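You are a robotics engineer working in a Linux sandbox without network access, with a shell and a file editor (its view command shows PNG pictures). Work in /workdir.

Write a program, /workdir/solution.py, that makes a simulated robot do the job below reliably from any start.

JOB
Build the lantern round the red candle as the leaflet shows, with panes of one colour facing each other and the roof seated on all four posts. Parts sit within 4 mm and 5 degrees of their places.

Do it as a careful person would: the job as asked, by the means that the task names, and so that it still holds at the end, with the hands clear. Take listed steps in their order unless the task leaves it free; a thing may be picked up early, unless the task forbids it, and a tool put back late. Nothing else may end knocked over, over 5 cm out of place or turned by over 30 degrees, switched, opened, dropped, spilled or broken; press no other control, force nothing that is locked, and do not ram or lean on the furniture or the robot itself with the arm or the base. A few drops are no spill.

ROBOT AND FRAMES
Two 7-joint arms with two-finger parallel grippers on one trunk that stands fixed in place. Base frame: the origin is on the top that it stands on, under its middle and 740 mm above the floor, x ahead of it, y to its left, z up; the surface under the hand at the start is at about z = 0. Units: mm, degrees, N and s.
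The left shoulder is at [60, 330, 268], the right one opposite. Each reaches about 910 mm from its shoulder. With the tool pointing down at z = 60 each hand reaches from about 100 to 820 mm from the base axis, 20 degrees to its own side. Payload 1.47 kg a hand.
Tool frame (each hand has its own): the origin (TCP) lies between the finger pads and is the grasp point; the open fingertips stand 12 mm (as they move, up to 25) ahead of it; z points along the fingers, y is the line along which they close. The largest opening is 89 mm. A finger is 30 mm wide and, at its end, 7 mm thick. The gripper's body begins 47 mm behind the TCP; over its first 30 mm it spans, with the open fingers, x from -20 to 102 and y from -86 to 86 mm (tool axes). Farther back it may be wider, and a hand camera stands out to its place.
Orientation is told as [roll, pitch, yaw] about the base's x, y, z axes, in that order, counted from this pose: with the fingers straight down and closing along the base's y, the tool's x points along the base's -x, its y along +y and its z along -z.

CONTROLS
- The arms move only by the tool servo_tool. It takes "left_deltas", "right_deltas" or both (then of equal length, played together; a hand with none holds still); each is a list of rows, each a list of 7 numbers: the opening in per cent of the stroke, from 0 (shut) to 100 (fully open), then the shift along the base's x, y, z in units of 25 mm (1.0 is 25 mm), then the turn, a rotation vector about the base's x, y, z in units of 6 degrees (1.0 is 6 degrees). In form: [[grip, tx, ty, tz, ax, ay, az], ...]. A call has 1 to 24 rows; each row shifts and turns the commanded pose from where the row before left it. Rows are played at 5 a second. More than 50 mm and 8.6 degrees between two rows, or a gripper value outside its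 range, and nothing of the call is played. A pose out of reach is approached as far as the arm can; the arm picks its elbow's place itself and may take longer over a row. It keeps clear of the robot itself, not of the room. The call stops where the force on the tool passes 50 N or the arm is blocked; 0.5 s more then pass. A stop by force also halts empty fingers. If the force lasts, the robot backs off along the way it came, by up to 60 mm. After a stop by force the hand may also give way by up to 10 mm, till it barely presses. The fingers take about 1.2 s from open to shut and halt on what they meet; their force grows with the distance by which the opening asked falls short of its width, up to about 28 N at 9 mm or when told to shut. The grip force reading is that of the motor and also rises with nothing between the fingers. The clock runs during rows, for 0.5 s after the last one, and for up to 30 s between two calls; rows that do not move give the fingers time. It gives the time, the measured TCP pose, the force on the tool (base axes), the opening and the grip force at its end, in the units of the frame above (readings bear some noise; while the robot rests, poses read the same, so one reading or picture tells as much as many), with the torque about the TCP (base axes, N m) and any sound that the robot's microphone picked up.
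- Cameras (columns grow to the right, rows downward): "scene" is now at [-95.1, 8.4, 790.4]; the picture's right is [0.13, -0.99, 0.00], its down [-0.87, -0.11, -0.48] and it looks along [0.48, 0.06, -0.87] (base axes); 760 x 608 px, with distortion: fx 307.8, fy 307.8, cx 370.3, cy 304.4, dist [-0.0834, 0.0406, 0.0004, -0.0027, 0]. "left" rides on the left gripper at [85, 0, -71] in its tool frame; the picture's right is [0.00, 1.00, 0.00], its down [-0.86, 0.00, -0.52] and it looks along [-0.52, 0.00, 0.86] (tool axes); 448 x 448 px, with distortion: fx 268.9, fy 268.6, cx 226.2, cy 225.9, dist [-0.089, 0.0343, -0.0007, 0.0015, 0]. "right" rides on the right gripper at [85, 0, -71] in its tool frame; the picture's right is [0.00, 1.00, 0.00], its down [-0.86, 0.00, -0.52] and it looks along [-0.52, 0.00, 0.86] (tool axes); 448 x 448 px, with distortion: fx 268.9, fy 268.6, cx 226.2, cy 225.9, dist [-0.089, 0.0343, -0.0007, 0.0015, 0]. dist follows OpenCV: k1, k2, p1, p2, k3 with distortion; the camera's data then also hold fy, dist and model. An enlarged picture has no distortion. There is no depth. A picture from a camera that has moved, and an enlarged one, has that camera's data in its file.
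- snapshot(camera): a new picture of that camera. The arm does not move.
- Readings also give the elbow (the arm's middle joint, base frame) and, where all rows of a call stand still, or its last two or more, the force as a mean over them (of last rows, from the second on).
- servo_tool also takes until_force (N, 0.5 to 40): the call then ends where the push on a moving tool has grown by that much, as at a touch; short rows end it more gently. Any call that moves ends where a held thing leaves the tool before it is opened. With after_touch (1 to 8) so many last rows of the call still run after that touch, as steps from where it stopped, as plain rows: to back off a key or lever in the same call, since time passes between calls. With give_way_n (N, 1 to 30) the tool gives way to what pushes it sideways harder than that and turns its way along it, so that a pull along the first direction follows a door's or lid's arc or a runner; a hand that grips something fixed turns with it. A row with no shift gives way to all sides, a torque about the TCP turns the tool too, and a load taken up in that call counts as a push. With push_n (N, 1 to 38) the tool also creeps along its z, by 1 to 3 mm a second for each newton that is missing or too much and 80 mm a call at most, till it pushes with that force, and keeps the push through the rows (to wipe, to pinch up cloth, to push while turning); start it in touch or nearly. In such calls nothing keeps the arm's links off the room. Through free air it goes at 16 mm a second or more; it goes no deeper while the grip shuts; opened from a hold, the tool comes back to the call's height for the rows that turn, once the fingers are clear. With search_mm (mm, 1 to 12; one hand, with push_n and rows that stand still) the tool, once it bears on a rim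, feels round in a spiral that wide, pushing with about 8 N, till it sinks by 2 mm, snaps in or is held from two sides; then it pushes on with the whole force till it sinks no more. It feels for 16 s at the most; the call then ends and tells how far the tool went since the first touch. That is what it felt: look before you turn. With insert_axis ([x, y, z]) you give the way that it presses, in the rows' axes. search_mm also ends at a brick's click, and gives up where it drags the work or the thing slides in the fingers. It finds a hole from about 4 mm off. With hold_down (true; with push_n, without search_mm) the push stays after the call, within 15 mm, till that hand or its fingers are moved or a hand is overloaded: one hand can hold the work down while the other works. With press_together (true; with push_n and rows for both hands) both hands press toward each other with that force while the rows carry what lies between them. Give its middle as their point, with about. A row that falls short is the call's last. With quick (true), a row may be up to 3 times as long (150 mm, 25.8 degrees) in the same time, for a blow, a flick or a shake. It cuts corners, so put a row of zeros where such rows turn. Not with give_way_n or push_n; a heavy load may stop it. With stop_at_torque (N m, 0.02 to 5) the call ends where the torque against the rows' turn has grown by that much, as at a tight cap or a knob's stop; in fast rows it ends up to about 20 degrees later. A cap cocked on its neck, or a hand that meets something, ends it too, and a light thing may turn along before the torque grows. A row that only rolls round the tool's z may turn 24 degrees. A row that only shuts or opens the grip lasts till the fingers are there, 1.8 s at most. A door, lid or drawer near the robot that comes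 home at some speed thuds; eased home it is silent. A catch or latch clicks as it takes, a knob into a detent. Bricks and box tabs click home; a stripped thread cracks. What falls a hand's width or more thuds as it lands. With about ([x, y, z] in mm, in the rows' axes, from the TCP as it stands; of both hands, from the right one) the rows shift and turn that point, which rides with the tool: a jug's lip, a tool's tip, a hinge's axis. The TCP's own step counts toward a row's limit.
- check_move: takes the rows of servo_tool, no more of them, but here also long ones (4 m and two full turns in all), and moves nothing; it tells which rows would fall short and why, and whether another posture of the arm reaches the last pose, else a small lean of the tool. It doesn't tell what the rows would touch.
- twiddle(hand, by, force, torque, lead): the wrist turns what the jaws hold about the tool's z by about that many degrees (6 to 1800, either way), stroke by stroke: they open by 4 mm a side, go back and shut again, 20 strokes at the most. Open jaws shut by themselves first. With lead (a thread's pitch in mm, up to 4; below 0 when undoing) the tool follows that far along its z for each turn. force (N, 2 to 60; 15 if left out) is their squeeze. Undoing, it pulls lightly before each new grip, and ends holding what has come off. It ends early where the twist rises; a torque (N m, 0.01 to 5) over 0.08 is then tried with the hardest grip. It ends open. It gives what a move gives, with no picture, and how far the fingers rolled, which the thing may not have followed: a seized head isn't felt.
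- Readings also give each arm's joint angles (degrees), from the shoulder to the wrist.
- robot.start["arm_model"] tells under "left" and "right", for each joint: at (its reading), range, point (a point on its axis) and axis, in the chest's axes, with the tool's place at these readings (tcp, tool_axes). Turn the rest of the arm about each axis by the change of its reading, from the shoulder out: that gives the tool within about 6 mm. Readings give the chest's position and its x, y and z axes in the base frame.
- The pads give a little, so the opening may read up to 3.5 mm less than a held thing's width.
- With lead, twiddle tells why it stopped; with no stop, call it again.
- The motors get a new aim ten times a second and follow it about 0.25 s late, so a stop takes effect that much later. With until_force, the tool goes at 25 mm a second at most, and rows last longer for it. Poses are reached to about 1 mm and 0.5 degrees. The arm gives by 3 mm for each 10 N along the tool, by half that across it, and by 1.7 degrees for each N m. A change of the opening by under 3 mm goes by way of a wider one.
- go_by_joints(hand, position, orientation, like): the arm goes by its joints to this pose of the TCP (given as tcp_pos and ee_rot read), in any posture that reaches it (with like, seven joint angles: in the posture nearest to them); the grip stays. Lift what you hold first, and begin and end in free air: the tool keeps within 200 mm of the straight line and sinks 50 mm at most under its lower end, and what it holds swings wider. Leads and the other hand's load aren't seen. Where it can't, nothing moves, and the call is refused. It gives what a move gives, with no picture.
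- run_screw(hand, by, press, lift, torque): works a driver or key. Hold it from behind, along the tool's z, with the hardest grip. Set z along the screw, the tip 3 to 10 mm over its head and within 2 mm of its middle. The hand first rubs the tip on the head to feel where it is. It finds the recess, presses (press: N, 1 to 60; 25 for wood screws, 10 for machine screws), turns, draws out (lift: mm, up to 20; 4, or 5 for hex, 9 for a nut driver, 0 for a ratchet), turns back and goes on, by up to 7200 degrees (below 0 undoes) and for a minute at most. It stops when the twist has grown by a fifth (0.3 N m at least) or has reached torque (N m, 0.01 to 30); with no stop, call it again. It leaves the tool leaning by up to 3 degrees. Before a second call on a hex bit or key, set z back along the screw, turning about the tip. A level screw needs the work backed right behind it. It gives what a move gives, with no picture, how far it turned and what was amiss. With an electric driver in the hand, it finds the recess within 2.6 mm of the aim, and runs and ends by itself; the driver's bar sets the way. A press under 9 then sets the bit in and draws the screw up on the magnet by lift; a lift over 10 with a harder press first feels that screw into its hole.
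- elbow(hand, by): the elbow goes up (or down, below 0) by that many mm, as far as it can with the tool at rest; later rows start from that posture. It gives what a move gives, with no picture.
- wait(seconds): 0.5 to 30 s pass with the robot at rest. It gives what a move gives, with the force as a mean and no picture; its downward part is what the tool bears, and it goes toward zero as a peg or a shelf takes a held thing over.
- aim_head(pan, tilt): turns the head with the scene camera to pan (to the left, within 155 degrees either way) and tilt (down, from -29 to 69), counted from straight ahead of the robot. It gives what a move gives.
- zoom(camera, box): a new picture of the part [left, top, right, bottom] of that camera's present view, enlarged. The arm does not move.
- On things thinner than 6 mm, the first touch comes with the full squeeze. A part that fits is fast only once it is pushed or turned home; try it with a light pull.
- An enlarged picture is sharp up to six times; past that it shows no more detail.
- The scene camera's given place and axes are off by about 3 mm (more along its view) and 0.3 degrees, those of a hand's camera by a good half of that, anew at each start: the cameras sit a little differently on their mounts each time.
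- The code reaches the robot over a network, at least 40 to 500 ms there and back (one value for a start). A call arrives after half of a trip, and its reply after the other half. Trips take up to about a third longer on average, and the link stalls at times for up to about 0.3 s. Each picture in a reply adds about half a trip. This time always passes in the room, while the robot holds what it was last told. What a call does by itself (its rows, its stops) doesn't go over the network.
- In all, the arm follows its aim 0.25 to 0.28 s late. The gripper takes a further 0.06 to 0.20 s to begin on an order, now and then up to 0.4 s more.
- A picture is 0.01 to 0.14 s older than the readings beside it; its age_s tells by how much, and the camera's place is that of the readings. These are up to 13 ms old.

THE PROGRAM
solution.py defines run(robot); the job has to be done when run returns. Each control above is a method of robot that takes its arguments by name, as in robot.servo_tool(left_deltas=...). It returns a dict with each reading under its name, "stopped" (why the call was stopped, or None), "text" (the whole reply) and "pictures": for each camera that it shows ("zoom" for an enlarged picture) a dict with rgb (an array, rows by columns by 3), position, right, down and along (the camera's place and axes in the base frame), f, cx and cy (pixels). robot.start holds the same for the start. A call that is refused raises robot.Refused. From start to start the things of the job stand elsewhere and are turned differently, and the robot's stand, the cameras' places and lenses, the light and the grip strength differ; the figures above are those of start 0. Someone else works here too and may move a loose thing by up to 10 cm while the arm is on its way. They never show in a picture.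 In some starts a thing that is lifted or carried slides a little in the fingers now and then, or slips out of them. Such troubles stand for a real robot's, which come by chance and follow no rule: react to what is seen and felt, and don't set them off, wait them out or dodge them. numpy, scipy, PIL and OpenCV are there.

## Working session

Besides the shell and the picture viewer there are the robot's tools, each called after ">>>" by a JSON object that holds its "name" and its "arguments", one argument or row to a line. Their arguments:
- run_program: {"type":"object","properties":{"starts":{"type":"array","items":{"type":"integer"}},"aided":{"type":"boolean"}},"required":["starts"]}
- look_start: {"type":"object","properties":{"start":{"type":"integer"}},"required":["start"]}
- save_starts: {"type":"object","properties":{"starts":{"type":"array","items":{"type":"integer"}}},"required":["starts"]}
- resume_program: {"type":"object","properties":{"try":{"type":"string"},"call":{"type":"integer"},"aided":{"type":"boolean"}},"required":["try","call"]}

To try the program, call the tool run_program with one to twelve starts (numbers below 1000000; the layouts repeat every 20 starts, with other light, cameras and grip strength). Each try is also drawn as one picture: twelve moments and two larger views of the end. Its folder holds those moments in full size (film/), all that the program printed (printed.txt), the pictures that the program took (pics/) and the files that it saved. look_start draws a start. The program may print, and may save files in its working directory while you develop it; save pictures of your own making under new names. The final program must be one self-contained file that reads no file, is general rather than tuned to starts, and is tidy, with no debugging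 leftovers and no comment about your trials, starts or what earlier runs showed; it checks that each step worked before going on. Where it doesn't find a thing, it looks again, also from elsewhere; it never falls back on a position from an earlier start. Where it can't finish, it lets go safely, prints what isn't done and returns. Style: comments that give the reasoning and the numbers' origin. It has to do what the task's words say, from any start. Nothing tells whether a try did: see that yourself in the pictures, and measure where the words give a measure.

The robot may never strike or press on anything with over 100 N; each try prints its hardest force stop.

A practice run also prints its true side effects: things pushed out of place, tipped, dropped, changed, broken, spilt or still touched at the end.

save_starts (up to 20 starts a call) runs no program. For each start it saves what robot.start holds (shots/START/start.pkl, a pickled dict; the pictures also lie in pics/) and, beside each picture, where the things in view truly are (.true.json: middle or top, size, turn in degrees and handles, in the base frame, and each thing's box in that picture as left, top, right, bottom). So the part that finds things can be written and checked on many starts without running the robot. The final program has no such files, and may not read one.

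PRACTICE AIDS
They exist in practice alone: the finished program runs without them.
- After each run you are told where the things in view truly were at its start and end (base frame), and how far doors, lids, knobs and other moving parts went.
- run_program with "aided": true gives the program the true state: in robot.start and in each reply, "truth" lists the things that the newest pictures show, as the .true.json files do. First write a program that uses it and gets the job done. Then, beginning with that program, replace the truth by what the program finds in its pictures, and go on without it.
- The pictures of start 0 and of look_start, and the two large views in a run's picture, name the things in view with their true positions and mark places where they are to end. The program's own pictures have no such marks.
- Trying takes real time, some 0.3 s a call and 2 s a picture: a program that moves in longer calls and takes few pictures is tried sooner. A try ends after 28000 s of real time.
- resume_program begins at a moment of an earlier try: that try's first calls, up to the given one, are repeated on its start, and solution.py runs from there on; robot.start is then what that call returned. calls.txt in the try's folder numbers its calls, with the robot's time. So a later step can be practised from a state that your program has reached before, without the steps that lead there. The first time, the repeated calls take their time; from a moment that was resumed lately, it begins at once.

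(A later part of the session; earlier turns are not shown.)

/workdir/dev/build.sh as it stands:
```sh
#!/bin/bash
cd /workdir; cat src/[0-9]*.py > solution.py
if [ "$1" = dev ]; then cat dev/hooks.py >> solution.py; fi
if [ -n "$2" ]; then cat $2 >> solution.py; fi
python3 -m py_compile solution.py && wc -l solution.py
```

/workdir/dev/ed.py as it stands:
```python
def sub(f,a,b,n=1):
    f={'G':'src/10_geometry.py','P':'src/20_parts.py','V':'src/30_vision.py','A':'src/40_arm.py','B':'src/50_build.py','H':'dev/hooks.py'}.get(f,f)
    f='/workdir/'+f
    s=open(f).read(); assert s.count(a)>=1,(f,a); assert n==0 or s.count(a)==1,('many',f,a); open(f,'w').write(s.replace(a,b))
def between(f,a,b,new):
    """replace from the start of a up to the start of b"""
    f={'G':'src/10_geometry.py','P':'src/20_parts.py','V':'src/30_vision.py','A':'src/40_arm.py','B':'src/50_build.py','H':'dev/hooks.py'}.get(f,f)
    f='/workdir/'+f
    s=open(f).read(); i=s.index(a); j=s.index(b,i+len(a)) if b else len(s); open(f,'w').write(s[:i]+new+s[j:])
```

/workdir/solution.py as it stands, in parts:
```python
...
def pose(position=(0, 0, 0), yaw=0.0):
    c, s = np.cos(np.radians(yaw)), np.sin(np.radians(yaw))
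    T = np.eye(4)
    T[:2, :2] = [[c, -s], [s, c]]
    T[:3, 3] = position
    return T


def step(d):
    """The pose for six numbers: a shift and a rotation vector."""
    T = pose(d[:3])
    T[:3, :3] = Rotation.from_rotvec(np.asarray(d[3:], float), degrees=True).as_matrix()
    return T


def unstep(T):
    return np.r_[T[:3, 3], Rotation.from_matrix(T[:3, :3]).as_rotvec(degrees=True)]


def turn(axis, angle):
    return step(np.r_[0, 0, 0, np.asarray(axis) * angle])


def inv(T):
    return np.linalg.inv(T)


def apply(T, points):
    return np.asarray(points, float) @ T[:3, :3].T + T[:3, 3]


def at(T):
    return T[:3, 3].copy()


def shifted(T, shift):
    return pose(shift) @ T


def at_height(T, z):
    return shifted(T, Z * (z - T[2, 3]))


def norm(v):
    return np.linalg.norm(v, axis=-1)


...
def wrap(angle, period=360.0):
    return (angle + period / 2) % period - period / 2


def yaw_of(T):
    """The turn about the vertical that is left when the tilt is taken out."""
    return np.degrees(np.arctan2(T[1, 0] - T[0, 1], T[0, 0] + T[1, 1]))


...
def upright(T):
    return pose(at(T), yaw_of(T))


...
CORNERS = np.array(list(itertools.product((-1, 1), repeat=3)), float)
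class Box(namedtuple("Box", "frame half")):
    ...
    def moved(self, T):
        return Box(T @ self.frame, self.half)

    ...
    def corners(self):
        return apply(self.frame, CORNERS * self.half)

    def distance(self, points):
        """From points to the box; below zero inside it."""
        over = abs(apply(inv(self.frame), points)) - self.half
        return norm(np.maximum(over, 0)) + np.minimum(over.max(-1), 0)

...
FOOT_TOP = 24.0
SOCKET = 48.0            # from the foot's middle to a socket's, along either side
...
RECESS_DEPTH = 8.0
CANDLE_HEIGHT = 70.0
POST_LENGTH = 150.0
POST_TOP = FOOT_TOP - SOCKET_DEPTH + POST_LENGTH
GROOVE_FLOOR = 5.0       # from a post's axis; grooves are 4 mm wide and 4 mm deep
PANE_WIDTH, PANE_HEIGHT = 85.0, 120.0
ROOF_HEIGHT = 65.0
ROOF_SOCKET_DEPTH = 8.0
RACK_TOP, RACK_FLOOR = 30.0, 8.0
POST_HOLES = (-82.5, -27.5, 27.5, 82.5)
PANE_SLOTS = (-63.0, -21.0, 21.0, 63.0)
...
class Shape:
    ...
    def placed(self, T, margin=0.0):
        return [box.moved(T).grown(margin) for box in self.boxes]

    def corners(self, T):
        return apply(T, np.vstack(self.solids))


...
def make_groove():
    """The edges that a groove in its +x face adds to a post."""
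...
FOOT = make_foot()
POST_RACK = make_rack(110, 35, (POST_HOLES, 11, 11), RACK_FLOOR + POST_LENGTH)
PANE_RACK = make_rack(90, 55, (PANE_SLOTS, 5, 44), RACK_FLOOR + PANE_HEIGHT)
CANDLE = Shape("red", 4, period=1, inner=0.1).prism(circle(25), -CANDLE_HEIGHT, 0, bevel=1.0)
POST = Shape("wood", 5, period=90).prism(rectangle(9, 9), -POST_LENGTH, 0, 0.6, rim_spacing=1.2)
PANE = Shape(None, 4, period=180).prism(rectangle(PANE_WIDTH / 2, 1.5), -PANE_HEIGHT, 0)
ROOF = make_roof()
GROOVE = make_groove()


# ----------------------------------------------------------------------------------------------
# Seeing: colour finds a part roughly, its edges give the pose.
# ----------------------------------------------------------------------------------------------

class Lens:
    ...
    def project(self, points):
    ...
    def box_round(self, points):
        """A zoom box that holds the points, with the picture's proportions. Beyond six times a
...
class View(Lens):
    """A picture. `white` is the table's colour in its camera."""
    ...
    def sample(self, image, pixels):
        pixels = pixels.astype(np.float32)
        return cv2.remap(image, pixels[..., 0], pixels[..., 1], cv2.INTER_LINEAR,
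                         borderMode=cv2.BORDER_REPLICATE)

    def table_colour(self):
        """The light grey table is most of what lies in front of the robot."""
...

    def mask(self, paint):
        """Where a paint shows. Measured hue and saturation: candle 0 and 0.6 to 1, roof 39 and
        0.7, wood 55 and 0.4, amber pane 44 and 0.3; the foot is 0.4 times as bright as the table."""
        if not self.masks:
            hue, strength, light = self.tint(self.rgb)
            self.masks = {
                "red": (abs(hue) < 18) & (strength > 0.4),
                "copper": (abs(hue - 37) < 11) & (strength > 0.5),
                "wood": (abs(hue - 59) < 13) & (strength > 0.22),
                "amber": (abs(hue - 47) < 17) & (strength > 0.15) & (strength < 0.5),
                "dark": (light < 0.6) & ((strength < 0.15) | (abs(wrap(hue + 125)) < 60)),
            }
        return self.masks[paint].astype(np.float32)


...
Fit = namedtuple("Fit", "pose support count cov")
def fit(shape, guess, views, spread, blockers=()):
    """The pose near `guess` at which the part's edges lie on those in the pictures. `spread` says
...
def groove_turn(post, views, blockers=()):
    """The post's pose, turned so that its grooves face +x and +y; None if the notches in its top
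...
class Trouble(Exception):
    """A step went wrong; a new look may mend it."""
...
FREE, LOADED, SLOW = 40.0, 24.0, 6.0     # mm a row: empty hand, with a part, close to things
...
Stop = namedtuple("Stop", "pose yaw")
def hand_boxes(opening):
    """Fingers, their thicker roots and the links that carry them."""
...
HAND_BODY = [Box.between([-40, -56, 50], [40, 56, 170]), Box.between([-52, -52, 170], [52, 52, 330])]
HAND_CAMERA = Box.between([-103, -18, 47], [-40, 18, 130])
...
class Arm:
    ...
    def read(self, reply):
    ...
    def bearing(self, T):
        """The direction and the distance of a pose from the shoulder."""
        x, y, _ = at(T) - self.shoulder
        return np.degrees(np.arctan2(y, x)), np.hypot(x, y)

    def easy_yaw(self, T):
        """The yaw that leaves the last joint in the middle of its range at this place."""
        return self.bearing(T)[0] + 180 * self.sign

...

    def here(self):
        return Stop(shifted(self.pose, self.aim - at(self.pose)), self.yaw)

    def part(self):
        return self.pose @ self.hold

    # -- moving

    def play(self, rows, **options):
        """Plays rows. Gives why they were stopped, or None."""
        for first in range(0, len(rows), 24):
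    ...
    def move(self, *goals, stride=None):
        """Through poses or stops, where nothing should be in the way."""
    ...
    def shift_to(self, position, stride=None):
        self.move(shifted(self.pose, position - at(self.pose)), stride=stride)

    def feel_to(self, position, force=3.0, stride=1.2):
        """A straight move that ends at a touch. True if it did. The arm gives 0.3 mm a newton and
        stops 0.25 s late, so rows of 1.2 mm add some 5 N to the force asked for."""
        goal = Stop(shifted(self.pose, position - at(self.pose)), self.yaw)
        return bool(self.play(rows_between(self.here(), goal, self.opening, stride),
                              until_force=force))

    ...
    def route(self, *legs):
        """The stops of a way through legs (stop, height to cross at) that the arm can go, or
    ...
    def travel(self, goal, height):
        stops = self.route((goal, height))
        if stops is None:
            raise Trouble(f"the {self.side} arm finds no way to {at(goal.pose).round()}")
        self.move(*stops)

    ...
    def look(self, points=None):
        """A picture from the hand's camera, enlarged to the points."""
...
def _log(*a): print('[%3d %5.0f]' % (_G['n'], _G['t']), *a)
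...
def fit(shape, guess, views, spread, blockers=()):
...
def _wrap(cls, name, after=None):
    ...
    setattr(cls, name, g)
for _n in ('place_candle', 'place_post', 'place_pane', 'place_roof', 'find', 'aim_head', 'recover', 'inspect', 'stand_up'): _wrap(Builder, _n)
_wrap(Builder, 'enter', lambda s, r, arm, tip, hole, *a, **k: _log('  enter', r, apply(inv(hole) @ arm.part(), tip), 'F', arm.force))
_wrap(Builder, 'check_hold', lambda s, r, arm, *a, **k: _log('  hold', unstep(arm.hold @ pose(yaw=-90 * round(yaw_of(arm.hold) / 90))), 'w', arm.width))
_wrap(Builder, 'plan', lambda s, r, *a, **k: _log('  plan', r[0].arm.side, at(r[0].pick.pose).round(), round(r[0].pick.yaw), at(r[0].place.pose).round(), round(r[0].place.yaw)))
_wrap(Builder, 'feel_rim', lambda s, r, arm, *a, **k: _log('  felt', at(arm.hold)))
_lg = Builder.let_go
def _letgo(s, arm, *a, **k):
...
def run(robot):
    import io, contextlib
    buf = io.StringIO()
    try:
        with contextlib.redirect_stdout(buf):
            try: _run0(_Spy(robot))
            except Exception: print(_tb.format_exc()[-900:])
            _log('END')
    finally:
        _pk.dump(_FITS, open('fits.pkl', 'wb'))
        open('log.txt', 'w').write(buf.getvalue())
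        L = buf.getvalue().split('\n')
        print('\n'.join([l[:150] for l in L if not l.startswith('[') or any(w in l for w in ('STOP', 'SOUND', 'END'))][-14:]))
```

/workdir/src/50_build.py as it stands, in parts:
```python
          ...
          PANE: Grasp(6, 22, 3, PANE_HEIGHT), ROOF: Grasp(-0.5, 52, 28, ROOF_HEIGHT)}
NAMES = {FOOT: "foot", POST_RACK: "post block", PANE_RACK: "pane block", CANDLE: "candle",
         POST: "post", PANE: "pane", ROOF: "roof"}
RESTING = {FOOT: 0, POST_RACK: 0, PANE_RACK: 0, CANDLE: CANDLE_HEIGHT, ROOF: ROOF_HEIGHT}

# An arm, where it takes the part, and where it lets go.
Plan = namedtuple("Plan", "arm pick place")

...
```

```bash
cd /workdir && cp -r src dev/src_v1 && rm src/50_build.py && cat > src/50_bench.py <<'E'
# ----------------------------------------------------------------------------------------------
# The bench: what stands where, and how to find out.
# ----------------------------------------------------------------------------------------------

CLEAR = 185.0            # fingertips and carried parts cross at this height, over the posts
FLAT = np.array([1, 1, 0, 0, 0, 1.0])      # the pose numbers that are free on a table

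NAMES = {FOOT: "foot", POST_RACK: "post block", PANE_RACK: "pane block", CANDLE: "candle",
         POST: "post", PANE: "pane", ROOF: "roof"}
LENGTH = {CANDLE: CANDLE_HEIGHT, POST: POST_LENGTH, PANE: PANE_HEIGHT, ROOF: ROOF_HEIGHT}
RACKS = {POST: POST_RACK, PANE: PANE_RACK}

# Where the parts stand in their blocks.
SLOTS = {POST: [pose([x, 0, RACK_FLOOR + POST_LENGTH]) for x in POST_HOLES],
         PANE: [pose([x, 0, RACK_FLOOR + PANE_HEIGHT], 90) for x in PANE_SLOTS]}

# Where they belong on the foot, in the leaflet's order. The grooves of each post face its
# neighbours; pane i stands between the posts i and i + 1.
PLACES = {(CANDLE, 0): pose([0, 0, FOOT_TOP - RECESS_DEPTH + CANDLE_HEIGHT]),
          **{(POST, i): pose(yaw=90 * i) @ pose([-SOCKET, -SOCKET, POST_TOP]) for i in range(4)},
          **{(PANE, i): pose(yaw=90 * i) @ pose([0, -SOCKET, FOOT_TOP + PANE_HEIGHT])
             for i in range(4)},
          (ROOF, 0): pose([0, 0, POST_TOP - ROOF_SOCKET_DEPTH + ROOF_HEIGHT])}


class Moved(Trouble):
    """Someone may have moved a thing."""

    def __init__(self, shape):
        super().__init__(f"the {NAMES[shape]} isn't where it was")
        self.shape = shape


def nearest_alike(T, like, period):
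    """Of the poses of a symmetric part, the one that is turned most nearly as `like`."""
    return T @ pose(yaw=period * round(wrap(yaw_of(like) - yaw_of(T)) / period))


def around(shape, T, margin):
    return np.vstack([box.corners() for box in shape.placed(T, margin)])


def standing(shape, T):
    return at_height(upright(T), LENGTH.get(shape, 0))


class Bench:
    def __init__(self, robot):
        self.robot = robot
        self.arms = [Arm(robot, "left"), Arm(robot, "right")]
        self.busy = set(self.arms)         # the arms that aren't parked
        self.pan = robot.start["head pan, tilt"][0]
        self.overview = None               # the head's last whole picture
        self.where = {}                    # the foot, the blocks and loose parts, as last seen
        self.stale = set()                 # those of them that have gone from there
        self.stock = {POST: [0, 1, 2, 3], PANE: [0, 1, 2, 3]}      # slots believed to be filled
        self.placed = {}                   # key of PLACES -> the part's pose on the foot
        self.colours = {}                  # key of a placed pane -> its colour

    @property
    def foot(self):
        return self.where[FOOT]

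    def place(self, key):
        return self.foot @ PLACES[key]

    def in_rack(self, shape, slot):
        return self.where[RACKS[shape]] @ SLOTS[shape][slot]

    def built(self, arm=None, but=None):
        """Boxes for what is in the way of a look at the lantern: the parts on the foot, save the
        panes, which can be seen through, and the part in the fingers."""
        boxes = [box for key in self.placed if key != but and key[0] is not PANE
                 for box in key[0].placed(self.place(key), 1)]
        return boxes + (arm.shape.placed(arm.part(), 1.5) if arm and arm.shape else [])

    def things(self):
        """All that is known to be there, as (shape, pose)."""
        things = [(shape, T) for shape, T in self.where.items() if shape not in self.stale]
        things += [(shape, self.in_rack(shape, slot)) for shape, slots in self.stock.items()
                   if RACKS[shape] in self.where for slot in slots]
        return things + [(key[0], self.place(key)) for key in self.placed]

    # -- the arms' turns

    def cruise(self, arm):
        """The height at which the TCP crosses the table."""
        hang = LENGTH[arm.shape] - arm.hold[2, 3] if arm.shape else 25
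        return hang + CLEAR + (50 if (ROOF, 0) in self.placed else 0)

    def park(self, arm):
        """Out at its own side, clear of the other arm and of the head's view."""
        home = pose([330, 470 * arm.sign, 390])
        easy = arm.easy_yaw(home)
        yaws = [np.clip(arm.yaw, easy - reach, easy + reach) for reach in (120, 60, 0)]
        stops = next(filter(None, (arm.route((Stop(home @ pose(yaw=yaw), yaw), 330))
                                   for yaw in yaws)), None)
        if stops is None:
            raise Trouble(f"the {arm.side} arm finds no way aside")
        arm.move(*stops)
        self.busy.discard(arm)

    def use(self, arm):
        for other in self.busy - {arm}:
            self.park(other)
        self.busy.add(arm)

    def watch(self, T, height, ahead, yaws=None, arms=None):
        """Takes a hand `ahead` mm past a place, so that its camera is nearly over it. Gives the
        arm. `yaws` are the hand's turns to choose from."""
        for arm in arms or sorted(self.arms, key=lambda a: abs(a.bearing(T)[1] - 380)):
            self.use(arm)
            easy = arm.easy_yaw(T)
            now = np.clip(arm.yaw, easy - 150, easy + 150)
            choice = [now, *(easy + np.arange(-120, 121, 60))] if yaws is None else \
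                [easy + wrap(yaw - easy) for yaw in yaws]
            for yaw in sorted(choice, key=lambda y: abs(y - now)):
                goal = pose(at(T) * [1, 1, 0], yaw) @ pose([ahead, 0, height])
                stops = arm.route((Stop(goal, yaw), self.cruise(arm)))
                if stops:
                    arm.move(*stops)
                    return arm
        raise Trouble(f"no hand can get over {at(T).round()}")

    # -- finding things

    def scene(self, points=None):
        """A picture from the head, enlarged to the points."""
        if points is None:
            self.overview = View(self.robot.snapshot(camera="scene")["pictures"]["scene"])
            return self.overview
        box = self.overview.box_round(points)
        return View(self.robot.zoom(camera="scene", box=box)["pictures"]["zoom"],
                    white=self.overview.white)

    def aim_head(self, pan):
        self.robot.aim_head(pan=float(pan), tilt=62.0)
        self.pan = pan

    def lookouts(self):
        """Ways to take a picture of the table: from the head, turned this way and that, then
        from the hands, place by place."""
        for arm in self.arms:
            if arm in self.busy:
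                self.park(arm)
        yield self.scene
        # The head sits behind its axis, so a pan shifts the viewpoint as well.
        for pan in (35, -35, 0):
            self.aim_head(pan)
            yield self.scene
        for arm in self.arms:
            for x, y in ((300, 480), (380, 260), (300, 60), (150, 170), (480, 450), (480, 60)):
                try:
                    self.watch(pose([x, y * arm.sign, 0]), 400, -20, arms=[arm])
                except Trouble:
                    continue
                yield arm.look

    def recognise(self, shape, view, look):
        """Notes where the thing is, if it stands on the table in this view."""
        last = self.where.get(shape)
        for rough in spot(view, shape, standing(shape, np.eye(4)), least=0.25)[:3]:
            blockers = [box.moved(rough @ inv(last)) for box in self.built()] \
                if shape is FOOT and self.placed else []
            found = fit(shape, rough, [look(around(shape, rough, 15))], (3, 3, 3, 0.3, 0.3, 3),
                        blockers)
            # One block passes for the other with a support of up to 0.6.
            if found.support > (0.68 if shape in RACKS.values() else 0.6):
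                T = standing(shape, found.pose)
                self.where[shape] = T if last is None else nearest_alike(T, last, shape.period)
                self.stale.discard(shape)
                return True
        return False

    def locate(self, shape):
        """Where a thing stands on the table; it is looked for if that isn't known."""
        if shape in self.stale or shape not in self.where:
            if not any(self.recognise(shape, look(), look) for look in self.lookouts()):
                raise Trouble(f"the {NAMES[shape]} is nowhere to be seen")
        return self.where[shape]

    def refresh(self, arm, shape, spread=3.0, views=()):
        """A close look at a thing on the table from where the hand is."""
        guess = self.where[shape]
        views = [arm.look(around(shape, guess, 3 * spread)), *views]
        found = fit(shape, guess, views, FLAT * spread, self.built(arm) if shape is FOOT else [])
        if found.support < 0.5 or found.count < 25:
            raise Moved(shape)
        self.where[shape] = found.pose
        return found.pose

    def calibrate(self, arm):
        """Sights the foot from six sides and two heights, to learn how the camera sits. False if
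        the arm can't get round it."""
        self.use(arm)
        easy = arm.easy_yaw(self.foot)
        sightings = []
        for yaw, offset in ((-85, (10, 40, 300)), (-85, (-20, -35, 210)), (0, (40, 35, 210)),
                            (0, (-40, -40, 300)), (85, (60, -30, 300)), (85, (0, 35, 210))):
            yaw = easy + yaw * arm.sign
            goal = pose(at(self.foot), yaw) @ pose(offset)
            stops = arm.route((Stop(goal, yaw), self.cruise(arm)))
            if stops is None:
                continue
            arm.move(*stops)
            if not sightings:
                arm.white = arm.look().table_colour()
            view = arm.look(around(FOOT, self.foot, 18))
            first = fit(FOOT, self.foot, [view], (6, 6, 2, 0.3, 0.3, 3), self.built())
            found = fit(FOOT, first.pose, [view], (2, 2, 2, 1, 1, 1), self.built())
            if found.support < 0.55:
                raise Moved(FOOT)
            self.where[FOOT] = standing(FOOT, found.pose)
            sightings.append((view, found))
        if len(sightings) < 3:
            return False
        mount, foot, misfit = calibrate(sightings, self.foot)
        if misfit > 8:
            raise Moved(FOOT)
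        arm.mount, arm.calibrated, self.where[FOOT] = mount, True, foot
        return True

    # -- posts and panes

    def sight_post(self, arm, guess, spread, blockers=()):
        """The pose of an upright post, grooves and all, or None."""
        view = arm.look(apply(guess, CORNERS * (12 + 2 * spread)))
        found = fit(POST, guess, [view], (spread, spread, 0.5, 0.5, 0.5, 2), blockers)
        return groove_turn(found.pose, [view], blockers) if found.support > 0.5 else None

    def measure_post(self, arm, corner):
        """Where the top of a post in the lantern is: it has half a millimetre of play."""
        key = POST, corner
        view = arm.look(apply(self.place(key), CORNERS * 16))
        found = fit(POST, self.place(key), [view], (1, 1, 0.3, 0.4, 0.4, 1.5), self.built(arm, key))
        if found.support < 0.45:
            raise Trouble("a post isn't standing in its socket")
        self.placed[key] = inv(self.foot) @ found.pose
        return found.pose

    def read_panes(self, arm):
        """The colour of each pane in the block, by slot. From over the block's middle no pane
        covers another."""
        poses = [self.in_rack(PANE, slot) for slot in range(4)]
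        view = arm.look(np.vstack([around(PANE, T, 8) for T in poses]))
        block = PANE_RACK.placed(self.where[PANE_RACK], -0.3)
        colours = {}
        for slot, T in enumerate(poses):
            # A pane leans by 2 degrees either way; halfway up, its face shows whichever it is.
            support = max(fit(PANE, T @ pose(-109 * Z) @ turn(X, lean) @ pose(109 * Z), [view],
                              (1, 0.5, 0.3, 0.3, 0.3, 0.5), block).support for lean in (-2, 2))
            _, tint, _ = view.tint_at(apply(T, np.linspace([-32, 0, -53], [32, 0, -53], 17)))
            _, _, light = view.tint_at(apply(T, np.linspace([-32, 0, -98], [32, 0, -98], 17)))
            # An empty slot is under 0.25 times as bright as the table, a filled one over 0.37.
            # Amber has a saturation over 0.28, frosted under 0.11.
            if support > 0.4 and light > 0.3:
                colours[slot] = "amber" if tint > 0.18 else "frosted"
        return colours


E
cat > src/60_build.py <<'E'
# ----------------------------------------------------------------------------------------------
# The job.
# ----------------------------------------------------------------------------------------------

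# How each part is taken: the TCP's depth below its top, the opening before, the width between the
# pads, and the hand's turns against it. Each is as deep as the things around it allow.
Grasp = namedtuple("Grasp", "depth opening width yaws")
GRASPS = {CANDLE: Grasp(8, 74, 50, range(0, 360, 20)), POST: Grasp(16, 38, 18, range(0, 360, 90)),
          PANE: Grasp(6, 22, 3, (0, 180)), ROOF: Grasp(-0.5, 52, 28, range(0, 360, 90))}

# How it is put in: the height of the rim that it has to pass, an offset at which it is sure to
# land on that rim, and its play to either side.
Entry = namedtuple("Entry", "rim aside play")
ENTRIES = {CANDLE: Entry(FOOT_TOP, 9 * X, (0.9, 0.9)), POST: Entry(FOOT_TOP, 12 * X, (0.7, 0.7)),
           PANE: Entry(POST_TOP, -5 * Y, (1.4, 0.6)), ROOF: Entry(POST_TOP, 7 * X, (1.2, 1.2))}


class Search:
    """Where a hole may be, given the touches that missed it. Offsets are along the hole's sides;
    `play` is the room to either side."""

    def __init__(self, play):
        self.play = np.array(play, float)
        self.grid = np.moveaxis(np.mgrid[-4:4.01:0.1, -4:4.01:0.1], 0, -1)
        # Sightings are good to half a millimetre as a rule, now and then to one or two.
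        self.belief = sum(share / s ** 2 * np.exp(-0.5 * (norm(self.grid) / s) ** 2)
                          for share, s in ((0.7, 0.45), (0.3, 1.2)))

    def goes_in(self, offset, blur):
        return (0.5 + 0.5 * np.tanh((self.play - abs(self.grid - offset)) / blur)).prod(-1)

    def missed(self, offset):
        self.belief *= 1 - 0.9 * self.goes_in(offset, 0.2)

    def best(self):
        kernel = self.goes_in(np.zeros(2), 0.45)
        chance = cv2.filter2D(self.belief, -1, kernel, borderType=cv2.BORDER_CONSTANT)
        return self.grid.reshape(-1, 2)[chance.argmax()]


class Builder(Bench):

    # -- what comes next

    def next_part(self):
        return next((key[0] for key in PLACES if key not in self.placed), None)

    def next_colour(self):
        return "amber" if list(self.colours.values()).count("amber") < 2 else "frosted"

    def targets(self, shape):
        """The places that the next part may go to, as (key, pose), in all the turns that fit."""
        keys = [key for key in PLACES if key[0] is shape and key not in self.placed]
        if shape is PANE:
            keys = [(PANE, (side + 2) % 4) for (_, side), colour in self.colours.items()
                    if colour == self.next_colour()] or keys
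        period = {CANDLE: 45, POST: 360}.get(shape, shape.period)
        return [(key, self.place(key) @ pose(yaw=yaw))
                for key in keys for yaw in range(0, 360, period)]

    # -- taking

    def crowding(self, hand, opening, own):
        """How badly a hand at a pose stands to the things around the part at `own`."""
        points = np.vstack([apply(T, shape.samples[:, :3]) for shape, T in self.things()
                            if norm(at(T) - at(own)) > 12])
        boxes = hand_boxes(opening) + HAND_BODY + [HAND_CAMERA]
        room = min(box.moved(hand).distance(points).min() for box in boxes)
        # The leaflet leans back behind the parts, so the camera had best not reach out there.
        beyond = HAND_CAMERA.moved(hand).corners()[:, 0].max() - own[0, 3] - 0.5 * own[2, 3] - 40
        return 20 * max(0, 18 - room) + max(0, beyond) * (own[0, 3] > 0)

    def plan(self, shape, source):
        """The arm and the stop for taking a part, such that it can go on to a place."""
        grasp = GRASPS[shape]
        options = []
        for yaw in grasp.yaws:
            hand = pose([0, 0, -grasp.depth], yaw)
            crowding = self.crowding(source @ hand, grasp.opening, source)
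            for arm, (_, target) in itertools.product(self.arms, self.targets(shape)):
                for pick, drop in itertools.product(arm.windings(source @ hand),
                                                    arm.windings(target @ hand)):
                    cost = crowding + arm.strain(pick) + arm.strain(drop, pick.yaw)
                    options.append((cost + 25 * (arm not in self.busy), arm, pick, drop))
        options.sort(key=lambda option: option[0])
        height = CLEAR + LENGTH[shape] - grasp.depth
        # The mast turns with the head; where it is in the way, it can be turned aside.
        toward = np.degrees(np.arctan2(source[1, 3], source[0, 3]))
        for pan in (self.pan, np.clip(toward - 50, -150, 150), np.clip(toward + 50, -150, 150)):
            if pan != self.pan:
                self.aim_head(pan)
            for arm in sorted(self.arms, key=lambda a: a is not options[0][1]):
                self.use(arm)
                for _, _, pick, drop in [o for o in options if o[1] is arm][:8]:
                    if arm.route((pick, self.cruise(arm)), (drop, height)):
                        if arm.calibrated or self.calibrate(arm):
                            return arm, pick
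        raise Trouble(f"no arm can bring the {NAMES[shape]} to its place")

    def take(self, shape, source, sight):
        """Grips a part that stands at `source`. `sight` looks at it from where an arm's hand is
        and gives its pose."""
        grasp = GRASPS[shape]
        arm, stop = self.plan(shape, source)
        arm.opening = grasp.opening
        arm.travel(Stop(shifted(stop.pose, Z * (grasp.depth + 75)), stop.yaw), self.cruise(arm))
        part = sight(arm)
        twist = 0 if shape is CANDLE else wrap(yaw_of(part) - stop.yaw, 90)
        arm.move(pose(at(part) + 36 * Z, stop.yaw + twist), stride=15)
        part = sight(arm)
        goal = at(part) - Z * grasp.depth
        if arm.feel_to(goal + Z * 6, force=4, stride=4):
            raise Trouble(f"the fingers met something on the way to the {NAMES[shape]}")
        arm.feel_to(goal, force=4, stride=3)
        if shape not in RACKS:
            part = sight(arm)
        arm.grip(0)
        if not max(grasp.width - 3.5, 1.2) < arm.width < grasp.width + 1.5:
            width = arm.width
            arm.grip(grasp.opening)
            raise Trouble(f"the fingers closed to {width} mm, not on the {NAMES[shape]}")
        # The pads centre the part and square it, but leave it as it stood along them.
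        hold = inv(arm.pose) @ part
        square = round(yaw_of(hold) / 90) * 90 if shape in RACKS else yaw_of(hold)
        arm.shape, arm.held_width = shape, arm.width
        arm.hold = pose(at(hold) * [1, 0, 1], square)
        self.where.pop(shape, None)
        arm.shift_to(at(arm.pose) + Z * 32, stride=5)

    def fetch_loose(self, shape):
        self.take(shape, self.locate(shape), lambda arm: self.refresh(arm, shape, 5))

    def fetch_post(self):
        self.locate(POST_RACK)
        for slot in sorted(range(4), key=lambda slot: slot not in self.stock[POST]):
            arm = self.watch(self.in_rack(POST, slot), 260, 45)
            self.refresh(arm, POST_RACK, 5)
            source = self.sight_post(arm, self.in_rack(POST, slot), 2)
            if source is not None:
                break
        else:
            raise Trouble("no post to be made out in its block")

        def sight(arm):
            seen = self.sight_post(arm, source, 2.5)
            if seen is None or abs(wrap(yaw_of(seen) - yaw_of(source))) > 20:
                raise Moved(POST_RACK)
            return seen

        self.take(POST, upright(source), sight)
        self.stock[POST] = [s for s in self.stock[POST] if s != slot]

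    def fetch_pane(self):
        rack = self.locate(PANE_RACK)
        arm = self.watch(rack, 200, 15, yaws=yaw_of(rack) + np.array([-90, 90]))
        self.refresh(arm, PANE_RACK, 5)
        colours = self.read_panes(arm)
        self.stock[PANE] = list(colours)
        slot = next((slot for slot in colours if colours[slot] == self.next_colour()), None)
        if slot is None:
            raise Trouble(f"no {self.next_colour()} pane to be made out in its block")
        self.take(PANE, self.in_rack(PANE, slot),
                  lambda arm: self.refresh(arm, PANE_RACK) @ SLOTS[PANE][slot])
        self.stock[PANE].remove(slot)

    # -- putting in

    def bring(self, arm):
        """Carries the held part over a place that the arm can reach. Gives the place's key."""
        self.locate(FOOT)
        self.use(arm)
        height = self.cruise(arm)
        grip = inv(upright(arm.hold))
        options = [(key, stop) for key, target in self.targets(arm.shape)
                   for stop in arm.windings(target @ grip)]
        for key, stop in sorted(options, key=lambda option: arm.strain(option[1], arm.yaw)):
            stops = arm.route((stop, height))
            if stops:
                arm.move(*stops[:-1])
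                self.refresh(arm, FOOT)
                return key
        raise Trouble(f"the {arm.side} arm can't bring the {NAMES[arm.shape]} to its place")

    def feel_rim(self, arm, goal, rim, aside):
        """Touches the rim beside its place with the held part, and stops just over the place. The
        camera looks along the part and can't tell well how far it has slid; the touch can."""
        def hand_for(offset, gap):
            across = apply(goal, offset) - arm.tip()
            return at(arm.pose) + [*across[:2], rim + gap - arm.shape.corners(arm.part())[:, 2].min()]

        arm.shift_to(hand_for(aside, 28))
        if not arm.feel_to(hand_for(aside, -12), force=2.5, stride=1.7):
            raise Trouble(f"the {NAMES[arm.shape]} met nothing where it should have")
        arm.hold = shifted(arm.hold, Z * (hand_for(aside, 0)[2] - arm.pose[2, 3]))
        arm.move(shifted(arm.pose, Z * 7), shifted(arm.pose, hand_for(0 * X, 7) - at(arm.pose)),
                 stride=SLOW)

    def check_hold(self, arm):
        """Measures how the part sits in the fingers now. Gives the pictures."""
        shape, part = arm.shape, arm.part()
        end = -LENGTH[shape]
        spots = {POST: [([-22, -18, 12], [22, 18, -35]), ([-25, -25, end + 35], [25, 25, end - 15])],
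                 PANE: [([-52, -9, 6], [52, 9, -25]), ([-50, -9, end + 30], [-32, 9, end - 12])]}
        views = [arm.look(apply(arm.pose, Box.between(*spot).corners() + at(arm.hold)))
                 for spot in spots.get(shape, [])] or [arm.look(around(shape, part, 10))]
        # A part can slide and swing between the pads, but hardly across them. Its height is
        # known by touch, unless it is wide and touched with one corner.
        axes = abs(arm.hold[:3, :3].T)
        spread = np.r_[axes @ [1.5, 0.8, 1.0 if shape in (PANE, ROOF) else 0.1],
                       axes @ [0.5, 1.5, {ROOF: 3, CANDLE: 0}.get(shape, 0.3)]]
        best = Fit(part, 0.3, 0, None)
        for swing, along in itertools.product((0, -4, 4, -8, 8), (0, -4, 4)):
            found = fit(shape, arm.pose @ step([along, 0, 0, 0, swing, 0]) @ arm.hold, views, spread)
            if found.support > best.support + 0.05:
                best = found
            if best.support > 0.7:
                break
        arm.hold = inv(arm.pose) @ best.pose
        return views

    def align(self, arm, goal):
        """Turns the hand till the part is turned as `goal`, and there."""
        for _ in range(4):
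            if norm(unstep(inv(arm.part()) @ goal)[3:]) < 0.4:
                break
            arm.move(goal @ inv(arm.hold), stride=SLOW)

    def enter(self, arm, tip, hole, play, forces=(2.5, 8), depth=4.0):
        """Gets the point `tip` of the held part `depth` mm into the hole at the pose `hole`. The
        arm scatters as much as the fit has play. A firmer push gets a near miss over the edge;
        else the part is lifted and tried again, where the misses so far point to."""
        search = Search(play)

        def hand_for(offset, z):
            return at(arm.pose) + apply(hole, [*offset, z]) - apply(arm.part(), tip)

        for _ in range(8):
            offset = search.best()
            arm.shift_to(hand_for(offset, 2.5), stride=3)
            for force in forces:
                arm.feel_to(hand_for(offset, -depth - 0.3 * force), force=force, stride=1)
                reached = apply(inv(hole) @ arm.part(), tip)
                if reached[2] < 1 - depth:
                    return True
                if reached[2] > 2:
                    return False
            search.missed(reached[:2])
            arm.shift_to(arm.aim + Z * 3, stride=3)
        return False

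    def thread(self, arm, key):
        """Starts the candle, a post or the roof into its place. Gives that place, or None."""
        shape, goal = arm.shape, self.place(key)
        if shape is ROOF:
            middle = np.mean([at(self.placed[POST, corner]) for corner in range(4)], 0)
            goal = goal @ pose(middle * [1, 1, 0])
        if shape is not POST:
            goal = nearest_alike(goal, arm.part(), shape.period)
        entry = ENTRIES[shape]
        hole = at_height(goal, entry.rim)
        self.align(arm, shifted(hole, Z * (LENGTH[shape] + 7)))
        return goal if self.enter(arm, -LENGTH[shape] * Z, hole, entry.play) else None

    def thread_pane(self, arm, key):
        """Gets both lower corners of the held pane into their grooves. It is held aslant, so that
        one corner enters first; that post then gives way, which makes room for the other."""
        ends = [apply(self.measure_post(arm, key[1]), GROOVE_FLOOR * X),
                apply(self.measure_post(arm, (key[1] + 1) % 4), GROOVE_FLOOR * Y)]
        if (ends[1] - ends[0]) @ arm.part()[:3, 0] < 0:
            ends.reverse()
        along = ends[1] - ends[0]
        yaw = np.degrees(np.arctan2(along[1], along[0]))
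        holes = [pose([*end[:2], POST_TOP], yaw) @ pose(x * X) for end, x in zip(ends, (1.6, -1.8))]
        tips = [np.array([x * PANE_WIDTH / 2, 0, -PANE_HEIGHT]) for x in (-1, 1)]
        self.align(arm, holes[0] @ pose(7 * Z) @ turn(Y, -5) @ pose(-tips[0]))
        # A firm push on one corner would twist the pane in the fingers.
        if not all(self.enter(arm, tip, hole, ENTRIES[PANE].play, forces=(1.8,))
                   for tip, hole in zip(tips, holes)):
            return None
        goal = at_height(pose((ends[0] + ends[1]) / 2, yaw), FOOT_TOP + PANE_HEIGHT)
        self.align(arm, at_height(goal, POST_TOP - 12 + PANE_HEIGHT))
        return goal

    def set_down(self, arm, goal):
        """Lowers a part that has entered its place till it stands. False if it sticks."""
        def hand_for(z):
            return at(arm.pose) + apply(goal, Z * (z - LENGTH[arm.shape])) - arm.tip()

        for force in (4, 7, 10):
            if arm.pose[2, 3] > hand_for(12)[2]:
                arm.feel_to(hand_for(8), force=force + 1, stride=4)
            touched = arm.feel_to(hand_for(-2 - 0.3 * force), force=force, stride=1)
            high = arm.pose[2, 3] - hand_for(0)[2]
            if high < 2:
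                return True
            arm.shift_to(hand_for(high + 2), stride=2)
        return False

    def let_go(self, arm):
        grasp = GRASPS[arm.shape]
        arm.grip(grasp.opening)
        arm.shift_to(arm.aim + Z * (grasp.depth + 45), stride=10)

    def install(self, arm):
        """Puts the held part into the lantern."""
        shape = arm.shape
        entry = ENTRIES[shape]
        key = self.bring(arm)
        for _ in range(3):
            self.feel_rim(arm, self.place(key), entry.rim, entry.aside)
            self.refresh(arm, FOOT, 2, self.check_hold(arm))
            goal = self.thread_pane(arm, key) if shape is PANE else self.thread(arm, key)
            if goal is not None and self.set_down(arm, goal):
                self.let_go(arm)
                if shape is PANE:
                    self.colours[key] = self.next_colour()
                self.placed[key] = PLACES[key]
                self.verify(arm, key)
                return
            arm.shift_to(at(arm.pose) + Z * (entry.rim + 20 - arm.tip()[2]), stride=SLOW)
        raise Trouble(f"the {NAMES[shape]} doesn't go into its place")

    def verify(self, arm, key):
        shape = key[0]
        view = arm.look(around(shape, self.place(key), 8))
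        blockers = self.built(but=key) + FOOT.placed(self.foot, -0.5)
        found = fit(shape, self.place(key), [view], (1, 1, 1, 0.5, 0.5, shape is not CANDLE), blockers)

    # -- the whole job

    def survey(self):
        self.locate(FOOT)
        for shape in (CANDLE, POST_RACK, PANE_RACK, ROOF):
            if shape not in self.where:
                self.recognise(shape, self.overview, self.scene)
        for arm in self.arms[::-1]:
            if not arm.calibrated:
                self.calibrate(arm)

    def inspect(self):
        arm = self.watch(self.locate(FOOT), 260, 70)
        self.refresh(arm, FOOT)
        for corner in range(4):
            self.measure_post(arm, corner)

    def advance(self):
        """Does the next step."""
        holder = next((arm for arm in self.arms if arm.shape), None)
        shape = self.next_part()
        if not any(arm.calibrated for arm in self.arms):
            self.survey()
        elif holder:
            self.install(holder)
        elif shape is POST:
            self.fetch_post()
        elif shape is PANE:
            self.fetch_pane()
        else:
            if shape is ROOF:
                self.inspect()
            self.fetch_loose(shape)

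    def back_off(self):
        """Straight up, out of whatever the hands are in."""
        for arm in self.busy:
            if arm.pose[2, 3] < self.cruise(arm):
                arm.shift_to(at(at_height(arm.pose, self.cruise(arm))), stride=10)

    def build(self):
        troubles = 0
        while self.next_part() and troubles < 6:
            try:
                self.advance()
            except Trouble as trouble:
                print(f"Trouble: {trouble}.")
                troubles += 1
                if isinstance(trouble, Moved):
                    self.stale.add(trouble.shape)
                self.back_off()
                if isinstance(trouble, Slipped):
                    next(self.lookouts())(around(FOOT, self.foot, 300))
        for arm in list(self.busy):
            self.park(arm)


def run(robot):
    Builder(robot).build()
E
cd dev && python3 - <<'E'
from ed import *
s=open('ed.py').read().replace("'B':'src/50_build.py'","'N':'src/50_bench.py','B':'src/60_build.py'");open('ed.py','w').write(s)
sub('V','''    def mask(self, paint):''','''    def tint_at(self, points):
        return np.median(self.tint(self.sample(self.rgb, self.project(points)[None])[0]), 1)

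    def mask(self, paint):''')
sub('A','''    def here(self):''','''    def windings(self, T):
        """The stops at a pose that the last joint may allow, with the elbow's help."""
        easy = self.easy_yaw(T)
        stops = [self.stop(T, easy + full) for full in (-360, 0, 360)]
        return [stop for stop in stops if abs(stop.yaw - easy) < 195]

    def strain(self, stop, coming=None):
        """How awkward a stop is for the wrist and the elbow, coming from a yaw."""
        return (3 * max(0, abs(stop.yaw - self.easy_yaw(stop.pose)) - 130)
                + max(0, abs(self.bearing(stop.pose)[1] - 380) - 130)
                + (0 if coming is None else 0.15 * abs(stop.yaw - coming)))

    def here(self):''')
sub('A','''        return self.pose @ self.hold
''','''        return self.pose @ self.hold

    def tip(self):
        """The middle of the held part's lower end."""
        return apply(self.part(), -LENGTH[self.shape] * Z)
''')
sub('N','''NAMES = {FOOT: "foot", POST_RACK: "post block", PANE_RACK: "pane block", CANDLE: "candle",
         POST: "post", PANE: "pane", ROOF: "roof"}
LENGTH = {CANDLE: CANDLE_HEIGHT, POST: POST_LENGTH, PANE: PANE_HEIGHT, ROOF: ROOF_HEIGHT}
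RACKS = {POST: POST_RACK, PANE: PANE_RACK}

''','')
sub('P','''GROOVE = make_groove()
''','''GROOVE = make_groove()

NAMES = {FOOT: "foot", POST_RACK: "post block", PANE_RACK: "pane block", CANDLE: "candle",
         POST: "post", PANE: "pane", ROOF: "roof"}
LENGTH = {CANDLE: CANDLE_HEIGHT, POST: POST_LENGTH, PANE: PANE_HEIGHT, ROOF: ROOF_HEIGHT}
RACKS = {POST: POST_RACK, PANE: PANE_RACK}
''')
sub('H',"('place_candle', 'place_post', 'place_pane', 'place_roof', 'find', 'aim_head', 'recover', 'inspect', 'stand_up')","('fetch_loose', 'fetch_post', 'fetch_pane', 'install', 'aim_head', 'recover', 'inspect', 'stand_up', 'back_off')")
sub('H',"r[0].arm.side, at(r[0].pick.pose).round(), round(r[0].pick.yaw), at(r[0].place.pose).round(), round(r[0].place.yaw))","r[0].side, at(r[1].pose).round(), round(r[1].yaw))")
sub('H',"_lg = Builder.let_go","_wrap(Builder, 'read_panes', lambda s, r, *a, **k: _log('  panes', r))\n_wrap(Builder, 'set_down', lambda s, r, arm, goal, *a, **k: _log('  set_down', r, 'high %.2f' % (arm.part()[2, 3] - goal[2, 3])))\n_lg = Builder.let_go")
sub('H',"print('\\n'.join([l[:150] for l in L if not l.startswith('[') or any(w in l for w in ('STOP', 'SOUND', 'END'))][-14:]))","print('\\n'.join([l[:110] for l in L if l and (not l.startswith('[') or 'SOUND' in l)][-5:]))")
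E
cd ..; dev/build.sh dev; python3 -m pyflakes solution.py 2>&1 | head
```

```text
1531 solution.py
python3.13: No module named pyflakes
Traceback (most recent call last):
  File "<stdin>", line 27, in <module>
  File "/workdir/dev/ed.py", line 4, in sub
    s=open(f).read(); assert s.count(a)>=1,(f,a); assert n==0 or s.count(a)==1,('many',f,a); open(f,'w').write(s.replace(a,b))
      ~~~~^^^
FileNotFoundError: [Errno 2] No such file or directory: '/workdir/N'
```

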